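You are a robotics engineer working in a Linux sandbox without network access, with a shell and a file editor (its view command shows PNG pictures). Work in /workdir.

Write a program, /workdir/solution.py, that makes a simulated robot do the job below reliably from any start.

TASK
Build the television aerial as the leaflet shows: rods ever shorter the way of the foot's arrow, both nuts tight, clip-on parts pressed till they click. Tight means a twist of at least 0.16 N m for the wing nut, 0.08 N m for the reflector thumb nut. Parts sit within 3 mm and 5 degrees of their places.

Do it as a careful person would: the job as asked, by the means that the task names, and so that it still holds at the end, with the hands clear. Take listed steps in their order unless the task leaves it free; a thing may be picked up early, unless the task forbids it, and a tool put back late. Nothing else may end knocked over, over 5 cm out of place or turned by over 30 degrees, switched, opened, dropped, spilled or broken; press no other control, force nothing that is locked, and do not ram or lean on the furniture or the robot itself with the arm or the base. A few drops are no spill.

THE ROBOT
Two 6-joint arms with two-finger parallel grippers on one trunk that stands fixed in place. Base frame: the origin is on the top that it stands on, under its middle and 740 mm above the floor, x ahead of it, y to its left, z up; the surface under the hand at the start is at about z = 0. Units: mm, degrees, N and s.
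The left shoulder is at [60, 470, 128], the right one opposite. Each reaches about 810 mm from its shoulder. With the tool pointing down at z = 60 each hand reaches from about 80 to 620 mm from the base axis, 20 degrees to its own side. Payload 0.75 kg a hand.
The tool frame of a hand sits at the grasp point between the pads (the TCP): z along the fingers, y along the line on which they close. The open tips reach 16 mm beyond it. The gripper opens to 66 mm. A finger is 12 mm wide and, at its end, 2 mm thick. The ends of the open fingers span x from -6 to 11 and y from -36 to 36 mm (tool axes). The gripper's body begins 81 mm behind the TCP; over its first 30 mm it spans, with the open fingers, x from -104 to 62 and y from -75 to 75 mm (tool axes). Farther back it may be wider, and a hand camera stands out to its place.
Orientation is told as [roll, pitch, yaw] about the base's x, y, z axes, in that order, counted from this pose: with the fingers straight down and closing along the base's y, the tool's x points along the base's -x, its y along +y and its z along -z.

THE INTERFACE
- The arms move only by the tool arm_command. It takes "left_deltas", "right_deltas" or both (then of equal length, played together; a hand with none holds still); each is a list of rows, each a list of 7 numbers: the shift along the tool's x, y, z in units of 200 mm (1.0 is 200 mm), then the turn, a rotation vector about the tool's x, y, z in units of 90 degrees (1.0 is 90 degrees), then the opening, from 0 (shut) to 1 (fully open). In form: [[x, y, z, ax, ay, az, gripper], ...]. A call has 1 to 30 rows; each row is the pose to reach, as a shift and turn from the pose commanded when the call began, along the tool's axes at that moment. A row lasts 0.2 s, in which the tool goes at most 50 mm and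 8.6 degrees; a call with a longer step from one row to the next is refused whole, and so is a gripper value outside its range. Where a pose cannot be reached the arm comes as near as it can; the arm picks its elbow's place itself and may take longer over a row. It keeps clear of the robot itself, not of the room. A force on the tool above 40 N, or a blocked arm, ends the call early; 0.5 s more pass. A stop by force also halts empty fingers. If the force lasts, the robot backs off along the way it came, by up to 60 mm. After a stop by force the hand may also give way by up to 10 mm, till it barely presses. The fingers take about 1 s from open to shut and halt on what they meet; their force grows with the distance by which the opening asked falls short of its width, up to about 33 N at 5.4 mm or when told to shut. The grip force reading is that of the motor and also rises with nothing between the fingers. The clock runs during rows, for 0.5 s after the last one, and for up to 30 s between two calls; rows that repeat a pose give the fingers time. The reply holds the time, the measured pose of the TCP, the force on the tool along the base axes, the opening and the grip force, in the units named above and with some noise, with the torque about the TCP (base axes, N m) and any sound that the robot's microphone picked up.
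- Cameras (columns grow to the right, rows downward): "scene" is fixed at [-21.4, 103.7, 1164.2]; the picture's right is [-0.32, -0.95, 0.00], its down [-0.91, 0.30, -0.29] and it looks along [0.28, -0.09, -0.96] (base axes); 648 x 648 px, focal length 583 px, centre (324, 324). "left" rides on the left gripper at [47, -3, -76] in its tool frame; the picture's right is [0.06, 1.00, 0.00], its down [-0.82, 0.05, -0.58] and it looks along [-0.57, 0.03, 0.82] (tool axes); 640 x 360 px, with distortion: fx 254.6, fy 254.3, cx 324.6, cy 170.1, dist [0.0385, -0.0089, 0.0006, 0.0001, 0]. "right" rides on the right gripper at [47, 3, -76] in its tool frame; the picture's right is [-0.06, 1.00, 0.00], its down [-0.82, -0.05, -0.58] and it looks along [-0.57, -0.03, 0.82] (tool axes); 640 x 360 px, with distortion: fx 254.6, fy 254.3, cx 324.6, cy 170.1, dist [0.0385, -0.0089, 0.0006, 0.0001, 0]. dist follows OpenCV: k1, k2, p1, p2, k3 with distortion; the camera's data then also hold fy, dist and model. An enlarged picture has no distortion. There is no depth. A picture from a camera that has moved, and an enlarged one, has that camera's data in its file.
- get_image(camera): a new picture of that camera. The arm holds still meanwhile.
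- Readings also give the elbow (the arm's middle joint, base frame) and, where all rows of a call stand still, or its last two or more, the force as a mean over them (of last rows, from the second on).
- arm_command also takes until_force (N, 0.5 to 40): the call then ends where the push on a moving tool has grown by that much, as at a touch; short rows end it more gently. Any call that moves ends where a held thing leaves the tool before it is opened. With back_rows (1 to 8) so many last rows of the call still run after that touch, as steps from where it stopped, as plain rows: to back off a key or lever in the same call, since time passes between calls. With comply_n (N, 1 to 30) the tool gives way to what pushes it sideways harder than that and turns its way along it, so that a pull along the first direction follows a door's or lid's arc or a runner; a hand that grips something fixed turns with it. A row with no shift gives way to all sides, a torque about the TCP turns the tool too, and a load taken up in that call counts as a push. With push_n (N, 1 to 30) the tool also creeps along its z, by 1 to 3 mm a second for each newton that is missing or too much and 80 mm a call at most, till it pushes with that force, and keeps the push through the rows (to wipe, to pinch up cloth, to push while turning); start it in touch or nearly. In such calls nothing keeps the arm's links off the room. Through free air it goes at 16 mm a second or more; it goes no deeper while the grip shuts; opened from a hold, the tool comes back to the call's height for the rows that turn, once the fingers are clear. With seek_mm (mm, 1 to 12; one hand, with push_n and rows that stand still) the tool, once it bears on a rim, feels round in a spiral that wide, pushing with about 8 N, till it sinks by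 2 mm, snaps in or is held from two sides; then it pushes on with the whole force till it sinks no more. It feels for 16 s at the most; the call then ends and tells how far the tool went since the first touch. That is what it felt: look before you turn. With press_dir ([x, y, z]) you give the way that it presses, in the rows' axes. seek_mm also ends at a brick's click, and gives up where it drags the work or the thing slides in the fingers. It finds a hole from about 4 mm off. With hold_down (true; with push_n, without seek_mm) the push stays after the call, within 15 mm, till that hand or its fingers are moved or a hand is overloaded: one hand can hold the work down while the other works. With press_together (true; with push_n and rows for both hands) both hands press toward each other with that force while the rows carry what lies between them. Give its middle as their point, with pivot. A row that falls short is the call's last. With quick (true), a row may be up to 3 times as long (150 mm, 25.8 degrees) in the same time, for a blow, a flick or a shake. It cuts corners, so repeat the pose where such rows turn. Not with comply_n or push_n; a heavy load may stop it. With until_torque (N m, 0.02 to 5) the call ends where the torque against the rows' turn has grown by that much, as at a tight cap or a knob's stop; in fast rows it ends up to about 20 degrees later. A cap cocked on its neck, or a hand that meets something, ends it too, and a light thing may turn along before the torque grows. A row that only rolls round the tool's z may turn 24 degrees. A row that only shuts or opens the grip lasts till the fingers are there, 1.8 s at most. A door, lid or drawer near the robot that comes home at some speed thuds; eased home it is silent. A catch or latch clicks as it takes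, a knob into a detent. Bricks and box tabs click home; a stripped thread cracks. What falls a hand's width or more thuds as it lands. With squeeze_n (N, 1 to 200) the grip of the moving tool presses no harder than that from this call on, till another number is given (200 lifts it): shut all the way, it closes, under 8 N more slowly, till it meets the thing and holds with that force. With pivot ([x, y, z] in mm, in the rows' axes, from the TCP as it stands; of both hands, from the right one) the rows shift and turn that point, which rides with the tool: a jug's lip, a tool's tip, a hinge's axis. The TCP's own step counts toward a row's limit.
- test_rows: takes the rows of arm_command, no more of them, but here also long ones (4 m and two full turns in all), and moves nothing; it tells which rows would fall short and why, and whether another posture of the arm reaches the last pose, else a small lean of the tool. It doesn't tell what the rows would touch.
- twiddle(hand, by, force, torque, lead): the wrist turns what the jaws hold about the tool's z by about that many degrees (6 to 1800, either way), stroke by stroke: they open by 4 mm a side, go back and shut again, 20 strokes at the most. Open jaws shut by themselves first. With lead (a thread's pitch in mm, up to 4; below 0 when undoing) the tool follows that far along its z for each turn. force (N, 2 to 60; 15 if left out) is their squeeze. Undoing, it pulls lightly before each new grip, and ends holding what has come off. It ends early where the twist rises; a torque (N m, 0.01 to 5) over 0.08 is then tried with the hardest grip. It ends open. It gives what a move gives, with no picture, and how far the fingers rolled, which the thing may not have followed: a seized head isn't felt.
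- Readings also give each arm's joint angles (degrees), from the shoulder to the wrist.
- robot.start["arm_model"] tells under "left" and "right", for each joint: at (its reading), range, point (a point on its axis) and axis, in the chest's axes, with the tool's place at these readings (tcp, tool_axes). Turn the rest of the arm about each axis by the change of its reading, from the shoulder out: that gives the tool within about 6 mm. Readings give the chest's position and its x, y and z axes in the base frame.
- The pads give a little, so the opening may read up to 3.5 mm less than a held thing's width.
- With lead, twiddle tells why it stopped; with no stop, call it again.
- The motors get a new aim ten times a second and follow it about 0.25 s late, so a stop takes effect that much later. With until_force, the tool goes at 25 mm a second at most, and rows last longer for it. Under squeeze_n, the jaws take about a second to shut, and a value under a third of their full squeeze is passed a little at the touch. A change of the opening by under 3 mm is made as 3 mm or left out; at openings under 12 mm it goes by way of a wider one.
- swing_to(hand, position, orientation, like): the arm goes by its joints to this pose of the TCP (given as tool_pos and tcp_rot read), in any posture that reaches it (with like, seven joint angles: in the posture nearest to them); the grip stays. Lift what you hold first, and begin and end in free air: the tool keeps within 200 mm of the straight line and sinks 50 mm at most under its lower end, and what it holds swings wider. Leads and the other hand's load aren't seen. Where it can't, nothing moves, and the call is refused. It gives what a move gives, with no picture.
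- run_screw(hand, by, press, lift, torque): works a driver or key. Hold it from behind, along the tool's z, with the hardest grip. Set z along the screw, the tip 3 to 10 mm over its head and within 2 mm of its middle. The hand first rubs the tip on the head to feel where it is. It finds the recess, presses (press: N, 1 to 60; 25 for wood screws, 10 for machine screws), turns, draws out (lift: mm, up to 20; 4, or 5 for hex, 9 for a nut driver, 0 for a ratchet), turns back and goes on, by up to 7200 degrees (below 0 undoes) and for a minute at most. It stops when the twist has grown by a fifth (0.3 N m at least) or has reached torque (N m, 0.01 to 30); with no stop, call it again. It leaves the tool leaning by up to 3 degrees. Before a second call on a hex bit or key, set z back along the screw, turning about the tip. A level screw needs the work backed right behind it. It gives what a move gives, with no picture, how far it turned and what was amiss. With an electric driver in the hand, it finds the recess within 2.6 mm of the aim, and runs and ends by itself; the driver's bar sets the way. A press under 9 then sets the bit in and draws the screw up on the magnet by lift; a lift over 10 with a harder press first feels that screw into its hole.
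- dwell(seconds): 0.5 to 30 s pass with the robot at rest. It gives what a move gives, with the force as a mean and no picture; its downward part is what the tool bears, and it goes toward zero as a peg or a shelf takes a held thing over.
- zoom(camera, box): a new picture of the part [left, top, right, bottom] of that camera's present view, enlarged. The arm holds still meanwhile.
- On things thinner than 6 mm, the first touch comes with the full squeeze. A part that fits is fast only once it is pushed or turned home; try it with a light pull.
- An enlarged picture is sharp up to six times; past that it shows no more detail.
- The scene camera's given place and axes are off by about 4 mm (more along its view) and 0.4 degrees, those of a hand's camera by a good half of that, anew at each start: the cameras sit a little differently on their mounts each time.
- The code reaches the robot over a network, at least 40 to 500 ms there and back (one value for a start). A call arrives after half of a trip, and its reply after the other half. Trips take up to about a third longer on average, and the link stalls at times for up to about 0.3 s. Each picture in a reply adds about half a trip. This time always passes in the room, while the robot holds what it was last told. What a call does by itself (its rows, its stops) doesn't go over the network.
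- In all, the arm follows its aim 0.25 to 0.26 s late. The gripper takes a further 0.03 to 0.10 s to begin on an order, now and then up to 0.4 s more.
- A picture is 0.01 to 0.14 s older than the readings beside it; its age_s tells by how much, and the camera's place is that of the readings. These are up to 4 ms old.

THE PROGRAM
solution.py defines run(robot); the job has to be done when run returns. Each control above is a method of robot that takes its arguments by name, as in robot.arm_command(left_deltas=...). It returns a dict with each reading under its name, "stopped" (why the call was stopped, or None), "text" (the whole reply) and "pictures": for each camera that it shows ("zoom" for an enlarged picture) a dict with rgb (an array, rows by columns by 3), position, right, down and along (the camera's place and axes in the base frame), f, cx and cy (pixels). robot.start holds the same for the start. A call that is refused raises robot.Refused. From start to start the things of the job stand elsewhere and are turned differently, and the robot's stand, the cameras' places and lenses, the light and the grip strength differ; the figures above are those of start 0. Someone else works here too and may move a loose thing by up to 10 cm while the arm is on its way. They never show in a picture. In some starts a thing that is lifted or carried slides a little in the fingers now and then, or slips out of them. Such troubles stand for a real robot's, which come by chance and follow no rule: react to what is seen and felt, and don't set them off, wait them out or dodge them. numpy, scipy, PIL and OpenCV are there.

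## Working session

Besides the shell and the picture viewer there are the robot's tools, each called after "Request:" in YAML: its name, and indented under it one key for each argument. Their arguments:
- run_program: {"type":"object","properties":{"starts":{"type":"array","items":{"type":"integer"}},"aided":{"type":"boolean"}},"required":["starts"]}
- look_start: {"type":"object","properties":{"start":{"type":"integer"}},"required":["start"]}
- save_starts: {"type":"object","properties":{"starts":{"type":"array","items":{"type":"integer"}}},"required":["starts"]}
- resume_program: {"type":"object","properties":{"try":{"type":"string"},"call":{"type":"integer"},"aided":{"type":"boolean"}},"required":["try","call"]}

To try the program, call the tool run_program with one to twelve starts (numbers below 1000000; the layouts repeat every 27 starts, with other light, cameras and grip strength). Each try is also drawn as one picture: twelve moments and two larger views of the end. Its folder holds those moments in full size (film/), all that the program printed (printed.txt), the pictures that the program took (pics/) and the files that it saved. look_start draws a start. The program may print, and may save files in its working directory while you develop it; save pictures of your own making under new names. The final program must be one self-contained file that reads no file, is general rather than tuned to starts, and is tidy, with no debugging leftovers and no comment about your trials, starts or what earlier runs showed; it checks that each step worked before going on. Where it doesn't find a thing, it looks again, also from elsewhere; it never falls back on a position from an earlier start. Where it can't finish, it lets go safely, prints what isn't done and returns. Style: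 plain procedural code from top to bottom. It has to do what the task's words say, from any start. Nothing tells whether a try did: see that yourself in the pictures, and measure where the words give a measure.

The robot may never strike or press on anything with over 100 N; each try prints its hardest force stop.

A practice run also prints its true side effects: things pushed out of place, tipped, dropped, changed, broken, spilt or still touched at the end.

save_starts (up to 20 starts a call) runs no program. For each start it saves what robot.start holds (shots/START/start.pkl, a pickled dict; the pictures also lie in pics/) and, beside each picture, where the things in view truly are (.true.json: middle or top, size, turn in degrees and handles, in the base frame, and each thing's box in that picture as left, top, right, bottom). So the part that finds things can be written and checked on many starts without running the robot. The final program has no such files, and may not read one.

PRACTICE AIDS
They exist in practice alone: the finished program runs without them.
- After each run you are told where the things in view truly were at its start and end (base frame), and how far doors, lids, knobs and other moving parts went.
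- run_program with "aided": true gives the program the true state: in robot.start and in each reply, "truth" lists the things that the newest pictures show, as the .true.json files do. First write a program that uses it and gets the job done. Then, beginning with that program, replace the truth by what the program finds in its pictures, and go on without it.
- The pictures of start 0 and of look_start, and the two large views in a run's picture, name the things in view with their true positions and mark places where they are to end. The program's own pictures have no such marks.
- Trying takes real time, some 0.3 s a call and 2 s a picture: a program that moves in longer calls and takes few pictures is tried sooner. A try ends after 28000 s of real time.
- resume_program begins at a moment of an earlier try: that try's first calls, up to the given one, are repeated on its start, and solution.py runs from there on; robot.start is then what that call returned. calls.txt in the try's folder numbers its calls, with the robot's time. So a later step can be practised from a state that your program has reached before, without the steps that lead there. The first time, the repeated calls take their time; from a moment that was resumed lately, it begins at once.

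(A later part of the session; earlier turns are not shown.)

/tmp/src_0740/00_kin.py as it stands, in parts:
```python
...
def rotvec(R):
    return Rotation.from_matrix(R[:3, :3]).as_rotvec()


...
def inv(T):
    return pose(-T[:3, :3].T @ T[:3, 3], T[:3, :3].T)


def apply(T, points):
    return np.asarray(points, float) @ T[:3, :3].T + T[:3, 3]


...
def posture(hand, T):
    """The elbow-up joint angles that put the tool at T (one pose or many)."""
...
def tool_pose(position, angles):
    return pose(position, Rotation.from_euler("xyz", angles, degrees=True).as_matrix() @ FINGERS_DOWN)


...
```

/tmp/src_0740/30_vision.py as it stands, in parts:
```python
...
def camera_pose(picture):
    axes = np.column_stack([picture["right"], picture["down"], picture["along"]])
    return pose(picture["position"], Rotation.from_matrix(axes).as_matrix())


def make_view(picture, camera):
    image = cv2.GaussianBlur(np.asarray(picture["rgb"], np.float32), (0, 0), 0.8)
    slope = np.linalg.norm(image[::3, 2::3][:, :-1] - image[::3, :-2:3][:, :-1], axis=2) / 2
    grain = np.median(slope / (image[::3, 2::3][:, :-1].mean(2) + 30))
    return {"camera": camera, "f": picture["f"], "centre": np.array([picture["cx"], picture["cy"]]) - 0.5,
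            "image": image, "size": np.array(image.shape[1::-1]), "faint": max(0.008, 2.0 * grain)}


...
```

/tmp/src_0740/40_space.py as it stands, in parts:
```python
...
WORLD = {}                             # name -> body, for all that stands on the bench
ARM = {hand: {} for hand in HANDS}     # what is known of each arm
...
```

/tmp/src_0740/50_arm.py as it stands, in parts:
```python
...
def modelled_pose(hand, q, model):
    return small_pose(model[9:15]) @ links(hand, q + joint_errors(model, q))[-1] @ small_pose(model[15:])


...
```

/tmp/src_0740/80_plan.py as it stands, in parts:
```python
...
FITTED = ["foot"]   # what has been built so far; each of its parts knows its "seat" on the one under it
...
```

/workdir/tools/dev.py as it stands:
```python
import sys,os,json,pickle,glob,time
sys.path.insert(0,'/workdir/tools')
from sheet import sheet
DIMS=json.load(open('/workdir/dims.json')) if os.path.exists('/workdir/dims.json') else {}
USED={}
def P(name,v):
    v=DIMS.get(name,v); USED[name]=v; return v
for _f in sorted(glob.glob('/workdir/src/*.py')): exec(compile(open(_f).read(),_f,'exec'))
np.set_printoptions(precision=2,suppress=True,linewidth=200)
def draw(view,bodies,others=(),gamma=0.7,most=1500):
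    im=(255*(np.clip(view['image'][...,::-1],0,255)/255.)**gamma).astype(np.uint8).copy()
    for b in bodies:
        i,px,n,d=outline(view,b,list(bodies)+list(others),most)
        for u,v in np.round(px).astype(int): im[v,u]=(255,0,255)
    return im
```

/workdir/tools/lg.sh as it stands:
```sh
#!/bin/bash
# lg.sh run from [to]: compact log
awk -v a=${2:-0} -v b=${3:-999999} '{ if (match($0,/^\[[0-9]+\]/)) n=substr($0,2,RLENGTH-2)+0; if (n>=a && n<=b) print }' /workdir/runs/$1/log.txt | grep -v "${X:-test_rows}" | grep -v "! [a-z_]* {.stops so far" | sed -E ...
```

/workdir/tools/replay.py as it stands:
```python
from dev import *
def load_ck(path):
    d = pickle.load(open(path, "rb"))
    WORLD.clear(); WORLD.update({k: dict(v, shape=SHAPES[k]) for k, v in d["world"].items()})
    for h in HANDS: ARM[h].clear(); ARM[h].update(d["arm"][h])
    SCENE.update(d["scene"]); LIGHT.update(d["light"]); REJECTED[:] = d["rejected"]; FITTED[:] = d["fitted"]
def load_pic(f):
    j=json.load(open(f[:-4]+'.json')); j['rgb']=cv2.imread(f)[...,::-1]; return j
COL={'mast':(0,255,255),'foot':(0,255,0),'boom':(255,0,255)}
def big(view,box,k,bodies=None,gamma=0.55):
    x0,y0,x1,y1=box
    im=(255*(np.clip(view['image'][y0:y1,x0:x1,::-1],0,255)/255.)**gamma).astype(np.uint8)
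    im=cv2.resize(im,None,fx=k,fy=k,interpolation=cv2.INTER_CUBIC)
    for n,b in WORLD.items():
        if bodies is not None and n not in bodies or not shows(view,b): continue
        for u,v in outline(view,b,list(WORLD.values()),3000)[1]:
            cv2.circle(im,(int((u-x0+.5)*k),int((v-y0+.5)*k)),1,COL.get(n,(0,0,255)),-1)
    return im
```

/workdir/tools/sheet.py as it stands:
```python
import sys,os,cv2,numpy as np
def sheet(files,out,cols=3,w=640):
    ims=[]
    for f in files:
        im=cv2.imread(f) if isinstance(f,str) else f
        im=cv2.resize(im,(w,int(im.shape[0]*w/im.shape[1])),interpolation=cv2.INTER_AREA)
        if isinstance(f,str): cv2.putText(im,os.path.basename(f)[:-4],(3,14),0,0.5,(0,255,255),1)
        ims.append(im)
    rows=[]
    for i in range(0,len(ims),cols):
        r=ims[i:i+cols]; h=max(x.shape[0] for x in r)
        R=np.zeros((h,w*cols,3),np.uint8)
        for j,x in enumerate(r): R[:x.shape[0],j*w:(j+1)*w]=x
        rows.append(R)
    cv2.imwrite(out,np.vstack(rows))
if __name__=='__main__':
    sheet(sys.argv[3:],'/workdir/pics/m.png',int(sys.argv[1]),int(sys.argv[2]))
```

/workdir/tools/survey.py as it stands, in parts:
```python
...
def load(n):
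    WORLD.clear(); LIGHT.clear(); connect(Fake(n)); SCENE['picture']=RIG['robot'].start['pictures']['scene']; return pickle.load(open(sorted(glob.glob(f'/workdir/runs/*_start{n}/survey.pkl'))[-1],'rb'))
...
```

```bash
cd /workdir; ls runs/041_start6 | grep -v "^o[0-9]" | head -30; sed -n 226,232p runs/041_start6/calls.txt | cut -c1-600
```

```text
calls.txt
ck_boom.pkl
ck_clamp.pkl
ck_end.pkl
ck_fail1.pkl
ck_fail2.pkl
ck_fail3.pkl
ck_fail4.pkl
ck_fail5.pkl
ck_fail6.pkl
ck_fail7.pkl
ck_fail8.pkl
ck_mast.pkl
ck_survey.pkl
film
film.png
log.txt
pics
printed.txt
solution.py
226 382.6 s test_rows
227 382.9 s test_rows
228 383.1 s test_rows
229 383.3 s test_rows
230 383.6 s test_rows
231 383.8 s test_rows
232 384.1 s test_rows
```

```bash
cd /workdir; python - <<'E'
import cv2,numpy as np
fs=['runs/041_start8/o0743.jpg','runs/041_start8/o0713.jpg','runs/041_start13/o0227.jpg']
ims=[cv2.imread(f) for f in fs]
cv2.imwrite('/tmp/a.jpg',np.vstack([i[:358] for i in ims]))
E
```

```text
(no output)
```

View /tmp/a.jpg

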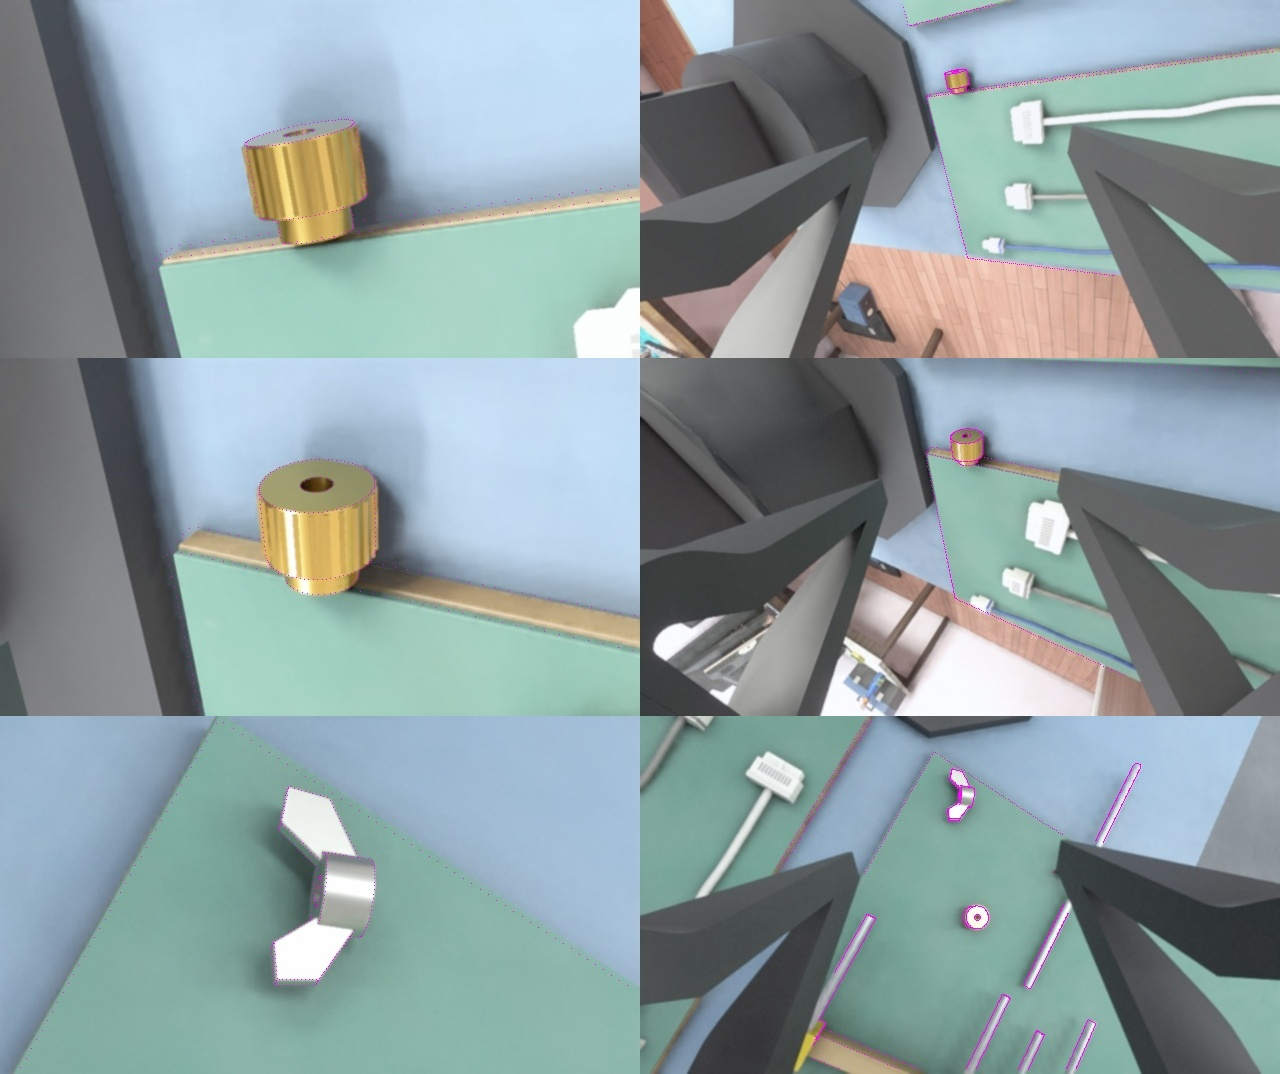

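```bash
cd /workdir; W=200 tools/lg.sh 041_start9 1040 1112 | sed -E 's/ (foot|boom|mast|clamp|dipole|reflector|lid|cap|balun|thumb nut|yellow|green|blue|white|red):[0-9.x]+//g' | tail -45; echo; W=200 tools/lg.sh 041_start11 1535 1656 | sed -E 's/ (foot|boom|mast|clamp|dipole|reflector|lid|cap|balun|thumb nut|yellow|green|blue|white|red):[0-9.x]+//g' | grep -v "grip \[" | head -80
```

```text
[1041] observe right d[ 1.42 -0.5 3.15]/0.2 orange:0.79x1500 moved [-1.35 0.65 -1. ]/0.6
[1041] recognise orange {'score': 1.06, 'edges': 0.73, 'colour': 0.67, 'shown': 1.0, 'seen': 696.0} off [1. 1.4]
[1041] observe right d[0.02 0.13 0.43]/0.1 orange:0.80x1500 moved [-0.72 0.52 -0.71]/1.1
[1041] < inspect True
[1041] > plan orange True
[1041] < plan leg(right w14/26 at [ 379. -322. 19.] lean 10 up 1.0 out 40 q52 -> right w14/26 at [ 354. -109. 133.] lean 9 up 1.0 out 1 q32 last True)
[1041] > pick_up orange right w14/26 at [ 379. -322. 19.] lean 10 up 1.0 out 40 q52
[1047] observe right d[1.18 0.8 1.83]/0.6 orange:0.91x1228 moved [ 1.61 -0.86 0.54]/0.6
[1049] settle 1 calls, miss [-0.17 0.07 -0.26] 0.1 bias [-0.02 0.01 -0.06 -0.01 0.13 -0.01] F [ 1. 0.1 -1.2]
[1050] settle 1 calls, miss [-0.63 0.22 -0.42] 0.4 bias [-0.02 0.01 -0.06 -0.01 0.13 -0.01] F [-0.9 -0.9 -0.5]
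[1054] observe right d[-0.48 -0.1 -0.94]/0.7 orange:0.87x539 
[1054] grip [ 1.32 -0.28 -0.85] [0.77 0.72 0.1 ] width 13.3
[1058] > lower_into_place right 180 4.0
[1062] observe left d[-0.32 3.45 -1.14]/0.2 right d[-0.27 -0.24 -1.49]/0.3
[1062] grip [ 2.11 -0.17 -1.9 ] [0.75 1.59 0.26] width 13.3
[1063] settle 1 calls, miss [-1.14 -0.18 0.88] 0.1 bias [-0.03 0.01 -0.02 -0.02 0.04 0.01] F [0.6 1.5 0.2]
[1064] offset orange [0.73 0.26 5.24] [-0.1 -0.19 0.03]
[1064] offset orange [0.73 0.26 5.24] [-0.1 -0.19 0.03]
[1065] offset orange [0.76 0.63 1.33] [-0.08 -0.39 0.23]
[1069] observe left d[0.05 0.3 1.34]/0.2 right d[ 0.39 -0.73 1.79]/0.4 wing nut:0.59x998
[1069] grip [ 1.52 -0.16 -1.05] [0.36 1.14 0.07] width 13.3
[1069] offset orange [ 3.03 -0.15 0.62] [-0.73 -1.55 0.54]
[1069] > press right orange
[1070] press F [ 0.1 1.1 13.5] z [ 359.1 -105.9 137.8] w 13.3
[1071] press F [ 0.1 1. 16.7] z [ 359.5 -106.1 137.4] w 13.3
[1072] press F [ 0.6 2.6 21.5] z [ 359.7 -106.2 137.4] w 13.3
[1073] press F [-4.6 -1.4 24.5] z [ 359.8 -106.3 137.2] w 13.3
[1074] press F [-1.9 1.5 30.7] z [ 359.8 -106.3 137.1] w 13.3
[1075] press F [-1.4 2.6 34.4] z [ 359.8 -106.5 136.7] w 13.3
[1076] press F [-0.4 2.8 37.5] z [ 360.1 -106.2 135.8] w 13.3
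[1077] press F [0.8 0.2 3. ] z [ 360.1 -106.4 136.3] w 13.3
[1077] > let_go right 26
[1083] observe left d[-0.25 -1.03 -0.84]/0.2 right d[-0.07 0.85 0.39]/0.2
[1083] observe left d[ 0.04 -0.08 -0.04]/0.0 right d[-0.04 0.26 -0.06]/0.1
[1083] SEAT orange False [-3.08 -0.45 -0.03] [-0.17 1.89 0.03] 0.81
[1083] > take_stock
[1098] AERIAL moved [1.1 0.2] 0.33
[1109] observe left d[-2.44 0.5 1.41]/0.5 right d[-0.09 -1.05 0.4 ]/0.3 wing nut:0.82x1107
[1109] observe left d[ 0.37 0.08 -0.98]/0.5 right d[-0.06 1. -0.71]/0.4 wing nut:0.84x1047
[1109] SEAT orange True [4.98 0.63 6.12] [-1.07 0.83 3.34] 0.42
[1109] < do_step TROUBLE the orange does not sit in its place
[1109] FAILED orange the orange does not sit in its place
[1109] checkpoint fail1
[1109] > do_step orange 1
[1109] > take_stock

[1538] observe right d[-0.35 0.4 -0.42]/0.5 orange:0.86x539 
[1545] > lower_into_place right 0 4.0
[1549] observe left d[ 0.88 1.66 -0.91]/0.2 right d[ 0.57 -1.18 -0.09]/1.5 orange:0.62x1580
[1553] observe left d[-0.01 -1.36 0.53]/0.1 right d[ 0.05 0.46 -0.62]/0.2 orange:0.66x1602
[1554] settle 1 calls, miss [-0.46 0.33 1.08] 0.4 bias [ 0.01 -0.04 0.05 -0.04 -0.05 0.02] F [-0.7 0.4 -0.5]
[1555] offset orange [-0.47 -0.47 4.95] [-0.04 0.07 -0.11]
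[1555] offset orange [-0.47 -0.47 4.95] [-0.04 0.07 -0.11]
[1556] offset orange [ 1.35 0.07 -0.01] [-0.01 -0.22 -0.36]
[1560] observe left d[-1.8 0.25 -0.47]/0.3 right d[-0.58 2.84 -0.21]/0.8 orange:0.83x1559
[1560] offset orange [0.77 0.24 1.81] [ -0.75 -12.86 -0.33]
[1560] > press right orange
[1561] press F [ 1.1 -2.8 12.6] z [ 377.3 -220.6 137.3] w 13.3
[1562] press F [ 3.5 0. 17.5] z [ 377.3 -220.6 137.2] w 13.3
[1563] press F [ 3.9 -1.4 20.6] z [ 376.9 -220.5 136.1] w 13.3
[1564] press F [ 7. -2.5 26.2] z [ 376.7 -220.6 135.6] w 13.3
[1565] press F [ 5.5 -2.5 27.8] z [ 376.4 -220.5 135. ] w 13.3
[1566] press F [ 6.7 -3.4 32.9] z [ 376.4 -220.5 134.8] w 13.3
[1567] ! arm_command {'stopped': 'stopped in row 3 (right hand): the force on the tool passed its limit at 42 N (the readings are from after the stop); the commanded pose is now the measured one', 'st
[1567] < press TROUBLE the right arm was stopped: stopped in row 3 (right hand): the force on the tool passed its limit at 42 N (the readings are from after the stop); the commanded pose is now the me
[1567] < do_step TROUBLE the right arm was stopped: stopped in row 3 (right hand): the force on the tool passed its limit at 42 N (the readings are from after the stop); the commanded pose is now the 
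[1567] FAILED orange the right arm was stopped: stopped in row 3 (right hand): the force on the tool passed its limit at 42 N (the readings are from after the stop); the commanded pose is now the meas
[1567] checkpoint fail4
[1568] > put_down right right w14/26 at [ 398. -433. 20.] lean 10 up 1.0 out 40 q50
[1572] > let_go right 26
[1574] > do_step orange 2
[1574] > take_stock
[1585] AERIAL moved [0.3 0.4] 0.35
[1585] > inspect orange
[1591] observe right d[1.13 2.06 2.05]/0.7 orange:0.85x1500 moved [-0.63 3.28 0.01]/0.3
[1591] < inspect True
[1591] > plan orange True
[1591] < plan leg(right w14/26 at [ 398. -429. 20.] lean 10 up 1.0 out 40 q50 -> right w14/26 at [ 378. -222. 134.] lean 10 up 1.0 out 1 q38 last True)
[1591] > pick_up orange right w14/26 at [ 398. -429. 20.] lean 10 up 1.0 out 40 q50
[1597] observe right d[0.53 2.17 0.15]/0.5 orange:0.93x1349 moved [ 0.53 -1.28 -0.24]/0.3
[1598] settle 1 calls, miss [-0.56 -0.03 0.13] 0.2 bias [-0.01 -0.03 0.06 -0.04 -0.07 0.03] F [ 2.8 0.1 -0.2]
[1599] settle 1 calls, miss [ 0.38 -0.25 -0.24] 0.1 bias [-0.01 -0.03 0.06 -0.04 -0.07 0.03] F [-1.7 -0.1 -2.3]
[1603] observe right d[-0.58 0.23 0.35]/0.2 orange:0.91x542 
[1608] > lower_into_place right 180 4.0
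[1612] observe left d[0.75 1.13 0.04]/0.2 right d[-0.95 2.91 -0.97]/0.2 orange:0.84x1450
[1613] settle 1 calls, miss [ 0.28 -0.48 0.02] 0.3 bias [ 0.01 -0.03 0.04 -0.05 -0.07 0.05] F [-1.4 -2. -1.1]
[1614] offset orange [-0.4 0.07 4.57] [-0.05 0.04 0.08]
[1614] offset orange [-0.4 0.07 4.57] [-0.05 0.04 0.08]
[1615] offset orange [-0.06 -0.31 1.69] [-0.34 -0.27 -0.05]
[1619] observe left d[-0.03 0.58 0.24]/0.2 right d[-0.23 -0.33 -0.26]/0.1 orange:0.85x1376
[1619] offset orange [ 0.95 -0.13 1.05] [-0.33 0.78 -0.04]
[1619] > press right orange
[1620] press F [-3.7 -0.8 12.3] z [ 376.3 -217.8 138.2] w 13.3
[1621] press F [-1.4 -0.3 19.2] z [ 376.3 -217.7 138.2] w 13.3
[1622] press F [-1.6 1.1 23.7] z [ 376.3 -217.8 138.1] w 13.3
[1623] press F [-2.4 0.7 26.2] z [ 376.3 -217.7 137.8] w 13.3
[1624] press F [-2.4 1.6 33.7] z [ 376.4 -217.7 137.9] w 13.3
[1625] press F [-3.6 1.5 35. ] z [ 376.5 -217.6 137.5] w 13.3
[1626] press F [-6. -0.5 34.9] z [ 376.5 -217.7 136.6] w 13.3
[1627] press F [-2.8 -1.2 2.1] z [ 376.2 -217.7 137.1] w 13.3
[1627] > let_go right 26
[1633] observe left d[-0.23 -0.95 -0.59]/0.1 right d[ 0.01 -0.41 0.75]/0.3 orange:0.57x1704
[1633] observe left d[-0.28 -0.64 0.05]/0.1 right d[-0.04 0.49 -0.36]/0.1 orange:0.54x1729
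[1633] SEAT orange False [-2.01 -0.07 1.09] [-0.3 -9.81 2.63] 0.54
[1633] > take_stock
[1644] AERIAL moved [0. 0.] 0.36
[1655] observe left d[ 0.57 0.14 -1.36]/0.6 right d[ 0.47 -0.55 -2.89]/0.5 orange:0.40x2000 mas
[1655] observe left d[ 0.25 -0.34 0.09]/0.1 right d[0.67 0.47 0.2 ]/0.2 orange:0.54x2000
[1655] SEAT orange True [-0.37 -0.97 2.92] [0.15 1.67 0.19] 0.54
[1655] < do_step TROUBLE the orange does not sit in its place
[1655] FAILED orange the orange does not sit in its place
[1655] checkpoint fail5
[1655] > do_step orange 3
[1655] > take_stock
```

```bash
cd /workdir; python - <<'E'
import cv2,numpy as np
fs=['runs/041_start9/o1062.jpg','runs/041_start9/o1069.jpg']
ims=[cv2.imread(f) for f in fs]
cv2.imwrite('/tmp/a.jpg',np.vstack(ims))
E
W=300 tools/lg.sh 041_start9 1062 1083 | grep observe
```

```text
[1062] observe left d[-0.32 3.45 -1.14]/0.2 right d[-0.27 -0.24 -1.49]/0.3 foot:0.68x946 dipole:0.54x170 lid:0.52x89 boom:0.76x1193 mast:0.51x654 red:0.47x837 yellow:0.70x791 blue:0.87x850 clamp:0.59x640 wing nut:0.31x1069 cap:0.59x132 orange:0.77x1436 green:0.74x238 white:0.79x1133 
[1069] observe left d[0.05 0.3 1.34]/0.2 right d[ 0.39 -0.73 1.79]/0.4 foot:0.88x932 lid:0.97x92 boom:0.85x659 mast:0.62x619 red:0.57x767 yellow:0.65x829 blue:0.84x500 clamp:0.58x605 wing nut:0.59x998 cap:0.82x109 orange:0.81x1315 green:0.77x575 white:0.76x791 
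[1083] observe left d[-0.25 -1.03 -0.84]/0.2 right d[-0.07 0.85 0.39]/0.2 foot:0.76x932 dipole:0.58x202 lid:0.87x134 boom:0.84x1633 mast:0.63x685 red:0.60x857 yellow:0.62x922 blue:0.84x982 clamp:0.59x643 wing nut:0.53x1126 cap:0.69x78 orange:0.78x1634 green:0.81x1168 white:0.71x1180 moved [0.07 3.65
[1083] observe left d[ 0.04 -0.08 -0.04]/0.0 right d[-0.04 0.26 -0.06]/0.1 foot:0.76x925 dipole:0.59x202 lid:0.87x134 boom:0.83x1633 mast:0.61x693 red:0.59x871 yellow:0.62x922 blue:0.83x988 clamp:0.57x644 wing nut:0.54x1098 cap:0.68x78 orange:0.81x1633 green:0.80x1159 white:0.72x1182 moved [0.04 1.6
```

View /tmp/a.jpg

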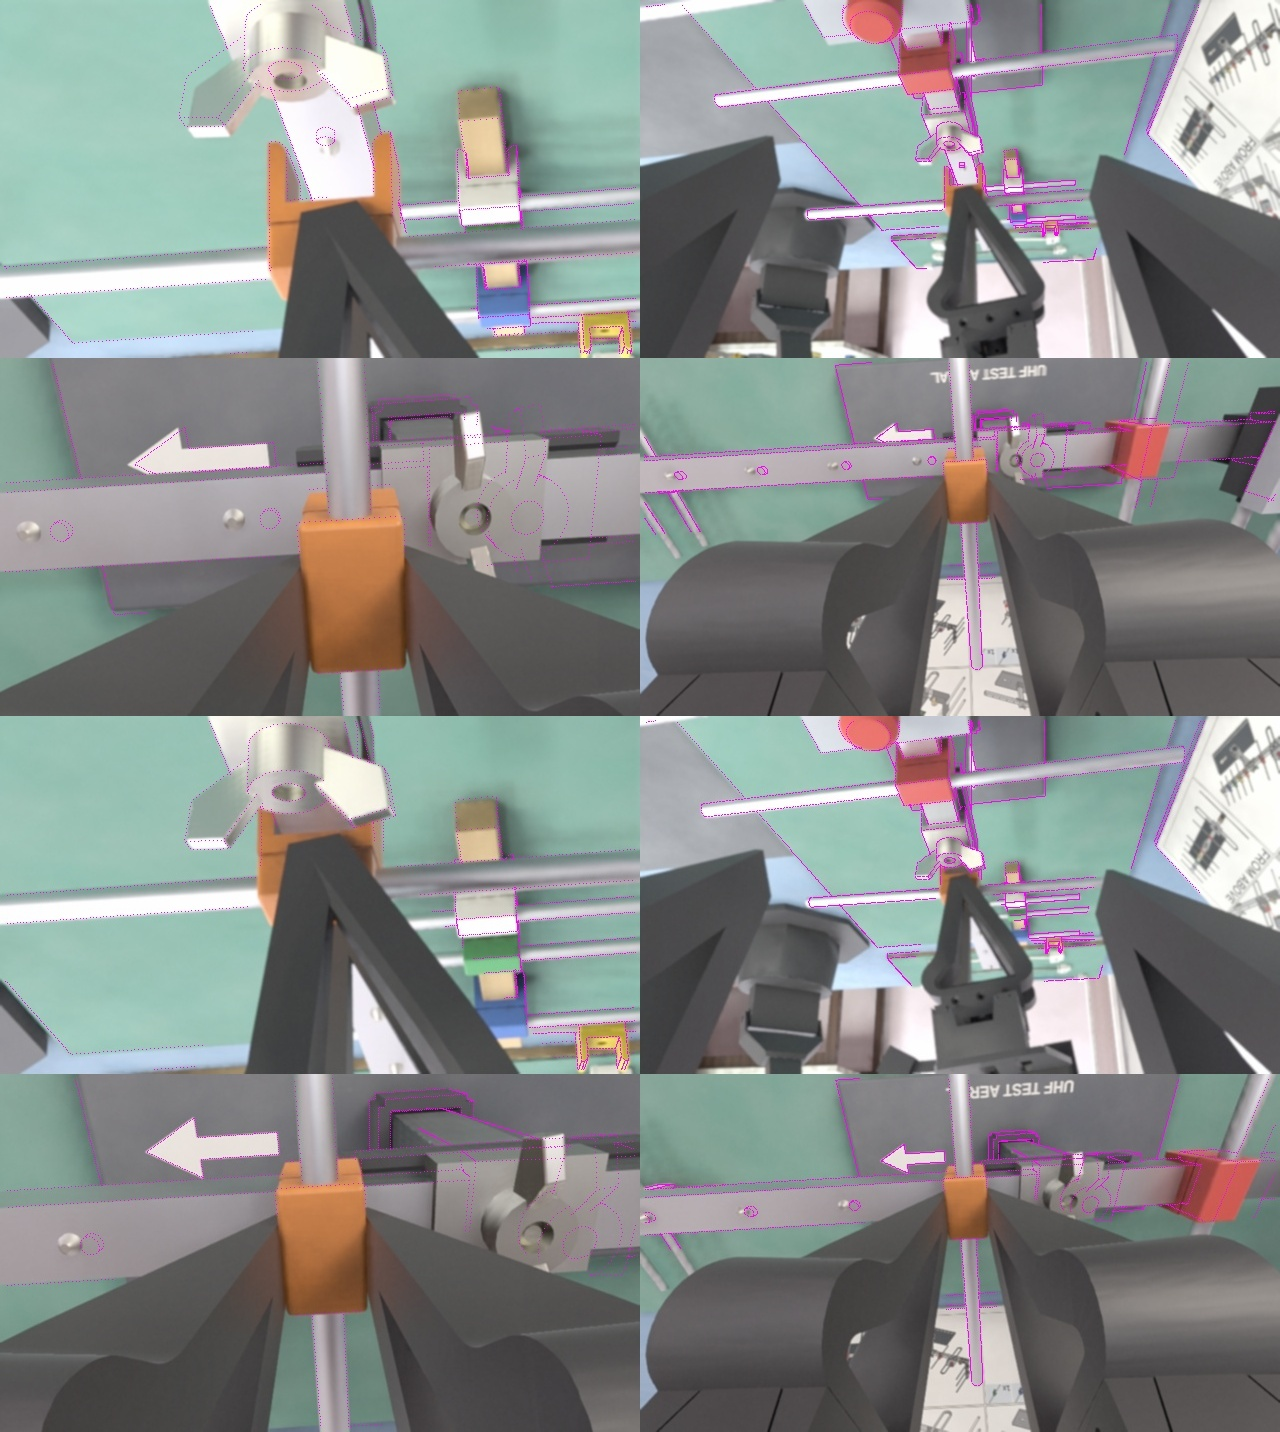

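```bash
cd /workdir; cat > tools/drift.py <<'E'
import sys,glob,pickle
from replay import *
np.set_printoptions(precision=1,suppress=True)
for run in sys.argv[1:]:
    print(run)
    cks=sorted((pickle.load(open(f,'rb'))['n'],f) for f in glob.glob(f'/workdir/runs/{run}/ck_*.pkl') if 'fail' not in f)
    for n,f in cks:
        load_ck(f); F=WORLD['foot']['T']; B=WORLD['board']['T']
        s=f"{n:5d} {f.split('ck_')[1][:-4]:10s} foot {F[:3,3]} {np.degrees(np.arctan2(F[1,0],F[0,0])):.1f} on board {apply(inv(B),F[:3,3])}"
        if 'boom' in FITTED:
            R=inv(F)@WORLD['boom']['T']; s+=f" boom {R[:3,3]} {np.degrees(rotvec(R))} seats mast {WORLD['mast']['seat'][:3,3]} {np.degrees(rotvec(WORLD['mast']['seat']))} boom {WORLD['boom']['seat'][:3,3]}"
        print(s)
E
cd tools; python drift.py 041_start9 041_start11 041_start1 2>&1 | cut -c1-220
```

```text
041_start9
   61 survey     foot [360.2 -69.3   8. ] -89.5 on board [ 0.6 25.5  8. ]
  141 mast       foot [359.7 -68.2   8. ] -89.6 on board [-0.5 25.1  8.1]
  191 boom       foot [360.  -68.2   8. ] -89.6 on board [-0.5 25.4  8.1] boom [ -0.8  -0.7 124.9] [ 0.4 -0.2 -0.2] seats mast [-0.1  0.1 14.1] [-0.   0.2 -0.3] boom [  0.1  -0.2 110.9]
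  257 clamp      foot [359.9 -68.4   8. ] -89.7 on board [-0.3 25.3  8.1] boom [ -0.    0.  125.2] [ 0.1 -0.1 -0.1] seats mast [-0.1  0.1 14.1] [-0.   0.2 -0.3] boom [  0.1  -0.2 110.9]
  481 wing_nut   foot [360.3 -70.3   8. ] -89.7 on board [ 1.6 25.7  8.1] boom [ -0.2  -0.5 125.1] [ 0.   0.1 -0.2] seats mast [-0.1  0.1 14.1] [-0.   0.2 -0.3] boom [  0.1  -0.2 110.9]
  524 reflector  foot [359.5 -70.7   8. ] -89.7 on board [ 2.  24.9  8.1] boom [ -0.8  -0.2 125.2] [ 0.   0.1 -0.1] seats mast [-0.1  0.1 14.1] [-0.   0.2 -0.3] boom [  0.1  -0.2 110.9]
  727 thumb_nut  foot [360.4 -70.2   8.1] -89.6 on board [ 1.5 25.7  8.1] boom [ -0.9   0.2 124.4] [-0.1  0.  -0.2] seats mast [-0.1  0.1 14.1] [-0.   0.2 -0.3] boom [  0.1  -0.2 110.9]
  776 dipole     foot [360.3 -69.1   8.1] -90.3 on board [ 0.4 25.7  8.1] boom [  1.   -0.  124.4] [-0.1  0.2  0.1] seats mast [-0.1  0.1 14.1] [-0.   0.2 -0.3] boom [  0.1  -0.2 110.9]
  831 balun      foot [359.3 -69.3   8.1] -89.9 on board [ 0.6 24.7  8.1] boom [  0.4   0.2 124.8] [-0.2  0.2 -0. ] seats mast [-0.1  0.1 14.1] [-0.   0.2 -0.3] boom [  0.1  -0.2 110.9]
  879 lid        foot [359.  -69.8   8.1] -90.0 on board [ 1.1 24.4  8.1] boom [  0.6   0.9 125.2] [0.  0.5 0.2] seats mast [-0.1  0.1 14.1] [-0.   0.2 -0.3] boom [  0.1  -0.2 110.9]
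  974 cap        foot [359.  -69.7   8.1] -90.2 on board [ 1.  24.3  8.1] boom [  0.5   0.3 124.8] [-0.   0.2  0.1] seats mast [-0.1  0.1 14.1] [-0.   0.2 -0.3] boom [  0.1  -0.2 110.9]
 1035 red        foot [359.6 -69.5   8.1] -89.9 on board [ 0.8 25.   8.1] boom [  0.3  -0.1 124.9] [ 0.3 -0.  -0.1] seats mast [-0.1  0.1 14.1] [-0.   0.2 -0.3] boom [  0.1  -0.2 110.9]
 1811 end        foot [359.3 -70.1   8.1] -89.7 on board [ 1.4 24.7  8.1] boom [  0.3  -0.1 125. ] [ 0.1  0.3 -0.2] seats mast [-0.1  0.1 14.1] [-0.   0.2 -0.3] boom [  0.1  -0.2 110.9]
041_start11
   62 survey     foot [ 379.4 -178.8    8. ] -89.8 on board [ 1.3 25.6  8. ]
  297 mast       foot [ 377.7 -178.8    8.1] -90.3 on board [ 1.3 23.9  8.1]
  349 boom       foot [ 378.1 -180.7    8.1] -90.5 on board [ 3.2 24.3  8.1] boom [ -0.2   0.6 125.3] [-0.1  0.1 -0.1] seats mast [ 0.1  0.  13.6] [-0.2 -0.  -0.2] boom [ -0.3   0.1 111. ]
  431 clamp      foot [ 378.1 -179.5    8.1] -90.6 on board [ 2.  24.3  8.1] boom [ -0.3   0.1 125.1] [0.  0.1 0.1] seats mast [ 0.1  0.  13.6] [-0.2 -0.  -0.2] boom [ -0.3   0.1 111. ]
  647 wing_nut   foot [ 378.7 -178.8    8.1] -90.0 on board [ 1.3 24.9  8.1] boom [  0.2   0.1 125.1] [-0.   0.2 -0.4] seats mast [ 0.1  0.  13.6] [-0.2 -0.  -0.2] boom [ -0.3   0.1 111. ]
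  696 reflector  foot [ 377.5 -179.5    8.1] -89.7 on board [ 2.  23.7  8.1] boom [ -1.8   1.1 125.3] [-0.3  0.2 -0.8] seats mast [ 0.1  0.  13.6] [-0.2 -0.  -0.2] boom [ -0.3   0.1 111. ]
 1042 thumb_nut  foot [ 376.8 -179.5    8.1] -89.6 on board [ 2.  23.   8.1] boom [ -1.1   0.7 124.6] [-0.7  0.2 -0.6] seats mast [ 0.1  0.  13.6] [-0.2 -0.  -0.2] boom [ -0.3   0.1 111. ]
 1129 dipole     foot [ 377.6 -180.1    8.1] -89.9 on board [ 2.6 23.8  8.1] boom [ -1.6  -0.2 124.9] [-0.1  0.1 -0.3] seats mast [ 0.1  0.  13.6] [-0.2 -0.  -0.2] boom [ -0.3   0.1 111. ]
 1242 balun      foot [ 378.1 -180.8    8.1] -89.5 on board [ 3.3 24.3  8.1] boom [ -1.8  -0.3 124.4] [-0.4 -0.  -0.7] seats mast [ 0.1  0.  13.6] [-0.2 -0.  -0.2] boom [ -0.3   0.1 111. ]
 1333 lid        foot [ 377.2 -178.7    8.1] -89.8 on board [ 1.2 23.4  8.1] boom [ -1.1   0.3 124.9] [-0.2  0.2 -0.3] seats mast [ 0.1  0.  13.6] [-0.2 -0.  -0.2] boom [ -0.3   0.1 111. ]
 1422 cap        foot [ 377.2 -179.5    8.1] -89.8 on board [ 2.  23.4  8.1] boom [ -0.8   0.3 124.7] [-0.3  0.4 -0.3] seats mast [ 0.1  0.  13.6] [-0.2 -0.  -0.2] boom [ -0.3   0.1 111. ]
 1474 red        foot [ 378.1 -178.3    8.2] -89.8 on board [ 0.8 24.3  8.1] boom [ -0.4  -0.2 124.7] [-0.1  0.1 -0.4] seats mast [ 0.1  0.  13.6] [-0.2 -0.  -0.2] boom [ -0.3   0.1 111. ]
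 2355 end        foot [ 375.1 -177.2    8.1] -90.1 on board [-0.3 21.3  8.1] boom [  0.9   0.4 125.7] [ 0.5 -0.3 -0.5] seats mast [ 0.1  0.  13.6] [-0.2 -0.  -0.2] boom [ -0.3   0.1 111. ]
041_start1
   57 survey     foot [373.7  35.1   8. ] -89.7 on board [ 0.1 25.8  8. ]
  147 mast       foot [372.5  35.    8. ] -89.7 on board [ 0.2 24.6  8. ]
  196 boom       foot [372.4  35.8   8. ] -89.8 on board [-0.6 24.5  8. ] boom [ -0.2  -0.3 124.8] [ 0.3 -0.  -0.6] seats mast [ 0.1  0.  14.1] [-0.1 -0.1 -0.7] boom [  0.4  -0.1 110.7]
  259 clamp      foot [372.1  35.2   8. ] -89.7 on board [-0.  24.2  8. ] boom [ -0.6   0.4 125.2] [-0.1 -0.2 -0.9] seats mast [ 0.1  0.  14.1] [-0.1 -0.1 -0.7] boom [  0.4  -0.1 110.7]
  493 wing_nut   foot [372.8  35.9   8. ] -89.8 on board [-0.7 24.9  8. ] boom [ -0.3   0.3 124.7] [ 0.  -0.1 -0.8] seats mast [ 0.1  0.  14.1] [-0.1 -0.1 -0.7] boom [  0.4  -0.1 110.7]
  536 reflector  foot [371.8  33.4   8. ] -89.8 on board [ 1.8 23.9  8. ] boom [ -1.4   0.2 124.8] [ 0.1 -0.1 -1.1] seats mast [ 0.1  0.  14.1] [-0.1 -0.1 -0.7] boom [  0.4  -0.1 110.7]
  844 thumb_nut  foot [373.7  34.1   8.1] -89.6 on board [ 1.1 25.8  8. ] boom [ -1.1   0.6 124.5] [ 0.1 -0.1 -1. ] seats mast [ 0.1  0.  14.1] [-0.1 -0.1 -0.7] boom [  0.4  -0.1 110.7]
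  900 dipole     foot [372.9  34.3   8.1] -90.0 on board [ 0.8 25.   8. ] boom [ -0.2   0.5 124.9] [-0.1 -0.  -0.9] seats mast [ 0.1  0.  14.1] [-0.1 -0.1 -0.7] boom [  0.4  -0.1 110.7]
  944 balun      foot [373.3  35.4   8.1] -89.9 on board [-0.3 25.4  8.1] boom [  0.6  -0.2 124.9] [ 0.3 -0.1 -1. ] seats mast [ 0.1  0.  14.1] [-0.1 -0.1 -0.7] boom [  0.4  -0.1 110.7]
  997 lid        foot [372.8  35.    8.1] -90.0 on board [ 0.2 24.9  8.1] boom [  0.4  -0.  124.8] [ 0.2  0.1 -0.9] seats mast [ 0.1  0.  14.1] [-0.1 -0.1 -0.7] boom [  0.4  -0.1 110.7]
 1063 cap        foot [372.8  33.8   8.1] -90.3 on board [ 1.4 24.9  8.1] boom [ -2.1   0.7 124.2] [ 0.3 -0.2 -0.5] seats mast [ 0.1  0.  14.1] [-0.1 -0.1 -0.7] boom [  0.4  -0.1 110.7]
 1139 red        foot [372.9  34.8   8.1] -90.0 on board [ 0.4 25.   8.1] boom [ -0.2   0.1 125. ] [ 0.1 -0.2 -0.8] seats mast [ 0.1  0.  14.1] [-0.1 -0.1 -0.7] boom [  0.4  -0.1 110.7]
 1185 orange     foot [373.3  35.1   8.1] -89.7 on board [ 0.  25.4  8.1] boom [ -0.6   0.1 124.5] [ 0.1 -0.3 -1.1] seats mast [ 0.1  0.  14.1] [-0.1 -0.1 -0.7] boom [  0.4  -0.1 110.7]
 1229 yellow     foot [372.6  35.2   8.1] -89.9 on board [-0.  24.7  8.1] boom [ -0.1   0.4 124.5] [-0.  -0.1 -0.8] seats mast [ 0.1  0.  14.1] [-0.1 -0.1 -0.7] boom [  0.4  -0.1 110.7]
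 1275 green      foot [372.6  35.4   8.1] -89.9 on board [-0.2 24.7  8.1] boom [ -0.7   0.5 124.4] [-0.1 -0.1 -0.9] seats mast [ 0.1  0.  14.1] [-0.1 -0.1 -0.7] boom [  0.4  -0.1 110.7]
 1319 blue       foot [372.7  36.6   8.1] -89.7 on board [-1.5 24.8  8.1] boom [  0.5   0.1 124.8] [ 0.2 -0.2 -1. ] seats mast [ 0.1  0.  14.1] [-0.1 -0.1 -0.7] boom [  0.4  -0.1 110.7]
 1367 white      foot [373.5  36.5   8.1] -90.0 on board [-1.3 25.6  8.1] boom [  0.3   0.7 124.7] [-0.  -0.  -0.9] seats mast [ 0.1  0.  14.1] [-0.1 -0.1 -0.7] boom [  0.4  -0.1 110.7]
 1372 end        foot [373.5  36.5   8.1] -90.0 on board [-1.3 25.6  8.1] boom [  0.3   0.7 124.7] [-0.  -0.  -0.9] seats mast [ 0.1  0.  14.1] [-0.1 -0.1 -0.7] boom [  0.4  -0.1 110.7]
```

```bash
cd /workdir; ls runs/041_start9/pics | grep -E "^10[5-8][0-9]" | tr '\n' ' '; sed -n 1052,1070p runs/041_start9/calls.txt; W=400 tools/lg.sh 041_start9 990 1036 | grep "observe\|SEAT" | cut -c1-330
```

```text
1059_zoom.json 1059_zoom.png 1060_zoom.json 1060_zoom.png 1073_zoom.json 1073_zoom.png 1074_zoom.json 1074_zoom.png 1075_zoom.json 1075_zoom.png 1076_zoom.json 1076_zoom.png 1077_zoom.json 1077_zoom.png 1078_zoom.json 1078_zoom.png 1079_zoom.json 1079_zoom.png 1080_zoom.json 1080_zoom.png 1086_zoom.json 1086_zoom.png 1087_zoom.json 1087_zoom.png 1088_zoom.json 1088_zoom.png 1089_zoom.json 1089_zoom.png 1052 1873.1 s arm_command
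1053 1873.2 s zoom
1054 1873.5 s zoom
1055 1875.1 s swing_to
1056 1880.4 s arm_command
1057 1881.8 s swing_to
1058 1884.5 s arm_command
1059 1884.7 s zoom
1060 1885.0 s zoom
1061 1885.3 s zoom
1062 1885.5 s zoom
1063 1889.8 s arm_command
1064 1893.4 s arm_command
1065 1895.7 s arm_command
1066 1895.9 s zoom
1067 1896.2 s zoom
1068 1896.4 s zoom
1069 1896.7 s zoom
1070 1899.7 s arm_command
[996] observe right d[ 0.04 -0.27 -0.06]/0.1 red:0.89x701 yellow:0.90x423 blue:0.81x579 orange:0.89x385 green:0.85x560 white:0.88x556 
[1011] observe left d[-0.15 0.29 0.76]/0.1 right d[ 0.05 -1.32 2.15]/0.3 foot:0.87x1050 dipole:0.79x537 lid:0.89x1042 boom:0.94x896 mast:0.86x607 red:0.77x1549 clamp:0.92x402 wing nut:0.92x350 thumb nut:0.91x196 cap:0.87x518 reflector:0.80x362 orange:1.00x38 
[1015] observe left d[ 0.03 -0.26 0.06]/0.0 right d[ 0.07 -0.24 0.51]/0.1 foot:0.87x1067 dipole:0.75x538 lid:0.89x1044 boom:0.94x918 mast:0.83x624 red:0.79x1589 clamp:0.91x396 wing nut:0.95x308 thumb nut:0.90x194 cap:0.87x517 reflector:0.76x357 orange:1.00x36 
[1024] observe left d[0.02 0.23 0.05]/0.1 right d[ 0.16 0.04 -0.53]/0.1 foot:0.81x888 dipole:0.78x568 lid:0.93x877 boom:0.96x555 mast:0.84x641 red:0.78x1655 clamp:0.90x399 wing nut:0.90x305 thumb nut:0.96x96 cap:0.88x379 reflector:0.83x226 orange:1.00x119 green:1.00x84 white:1.00x44 
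[1035] observe left d[-0.38 -0.2 -0.98]/0.2 right d[-0.68 -0.61 -3.63]/0.3 foot:0.84x1126 dipole:0.80x549 lid:0.92x919 boom:0.97x725 mast:0.80x850 red:0.81x1793 blue:1.00x76 clamp:0.85x523 wing nut:0.93x332 thumb nut:0.91x197 cap:0.87x500 reflector:0.85x323 orange:1.00x124 green:1.00x101 white:1.00x54 moved [-0.23 -0.6 -1.06]/0.
[1035] observe left d[0.02 0.04 0.01]/0.0 right d[0.01 0.04 0.01]/0.0 foot:0.84x1128 dipole:0.80x549 lid:0.92x919 boom:0.97x725 mast:0.80x849 red:0.81x1793 blue:1.00x76 clamp:0.85x523 wing nut:0.93x331 thumb nut:0.91x197 cap:0.87x500 reflector:0.85x321 orange:1.00x124 green:1.00x101 white:1.00x54 moved [-0. 0.03 0.01]/0.1
[1035] SEAT red False [ 0.2 -0.02 -0.23] [-0.11 -0.17 0.11] 0.81
```

```bash
cd /workdir; cat runs/041_start9/pics/1059_zoom.json; echo; ls runs/041_start9/pics/*.json | wc -l; grep -c zoom runs/041_start9/calls.txt; awk '$4=="zoom"{n++} $1==1059{print n}' runs/041_start9/calls.txt; cat tools/dev.py | head -30
```

```text
{"position": [341.5, -431.1, 152.8], "right": [0.0331, 0.9988, 0.0364], "down": [0.8121, -0.048, 0.5815], "along": [0.5825, 0.0104, -0.8127], "f": 581.5, "cx": 314.1, "cy": 270.8, "age_s": 0.046}
635
632
325
import sys,os,json,pickle,glob,time
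sys.path.insert(0,'/workdir/tools')
from sheet import sheet
DIMS=json.load(open('/workdir/dims.json')) if os.path.exists('/workdir/dims.json') else {}
USED={}
def P(name,v):
    v=DIMS.get(name,v); USED[name]=v; return v
for _f in sorted(glob.glob('/workdir/src/*.py')): exec(compile(open(_f).read(),_f,'exec'))
np.set_printoptions(precision=2,suppress=True,linewidth=200)
def draw(view,bodies,others=(),gamma=0.7,most=1500):
    im=(255*(np.clip(view['image'][...,::-1],0,255)/255.)**gamma).astype(np.uint8).copy()
    for b in bodies:
        i,px,n,d=outline(view,b,list(bodies)+list(others),most)
        for u,v in np.round(px).astype(int): im[v,u]=(255,0,255)
    return im
```

```bash
cd /workdir; cat >> tools/replay.py <<'E'

def pic_of(run,call):
    """the picture taken by this call"""
    zs=[int(l.split()[0]) for l in open(f'/workdir/runs/{run}/calls.txt') if l.split()[-1] in('zoom','get_image')]
    fs=sorted((f for f in glob.glob(f'/workdir/runs/{run}/pics/*.png') if not os.path.basename(f).startswith('000_')),key=lambda f:int(os.path.basename(f).split('_')[0]))
    assert len(zs)==len(fs),(len(zs),len(fs))
    return load_pic(fs[zs.index(call)])
E
cat > /tmp/t.py <<'E'
from replay import *
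run='041_start9'
load_ck(f'/workdir/runs/{run}/ck_red.pkl')
start=pickle.load(open('/workdir/shots/9/start.pkl','rb')) if os.path.exists('/workdir/shots/9/start.pkl') else None
ims=[]
for hand,calls in (('left',(1059,1060)),('right',(1061,1062))):
    a=ARM[hand]
    T0=tool_pose(start[hand+'_tool_pos'],start[hand+'_tcp_rot']); m0=inv(T0)@camera_pose(start['pictures'][hand])
    for c in calls:
        p=pic_of(run,c); q=posture(hand,camera_pose(p)@inv(m0))
        cam={'T':modelled_pose(hand,q,a['model'])@a['mount'],'hand':hand}
        print(hand,q,a['model'])
        v=make_view(p,cam); ims.append(cv2.resize(draw(v,[b for n,b in WORLD.items() if n!='orange']),(640,358)))
cv2.imwrite('/tmp/a.jpg',np.vstack([np.hstack(ims[:2]),np.hstack(ims[2:])]))
E
cd tools; cp /tmp/t.py t_.py; python t_.py
```

```text
left [ 40.33  22.41  62.32  25.95  83.4  -69.49] [ -1.34  -0.44   0.16   4.37  -4.32   3.17  -0.16   0.01  -0.1  -20.86   3.33  -0.26   0.05   0.14   0.17   0.67  -0.05  -0.59   0.01  -0.24  -0.03]
left [ 40.33  22.4   62.33  25.95  83.39 -69.49] [ -1.34  -0.44   0.16   4.37  -4.32   3.17  -0.16   0.01  -0.1  -20.86   3.33  -0.26   0.05   0.14   0.17   0.67  -0.05  -0.59   0.01  -0.24  -0.03]
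right [46.29 31.38 53.94  9.57 99.43 44.5 ] [ 0.94  0.57 -0.08 -2.08  0.03  3.36  0.14 -0.01 -0.04 -3.51  1.71  0.24 -0.2  -0.26 -0.01  0.41 -0.4  -0.46  0.02 -0.1   0.03]
right [46.29 31.38 53.94  9.57 99.43 44.5 ] [ 0.94  0.57 -0.08 -2.08  0.03  3.36  0.14 -0.01 -0.04 -3.51  1.71  0.24 -0.2  -0.26 -0.01  0.41 -0.4  -0.46  0.02 -0.1   0.03]
```

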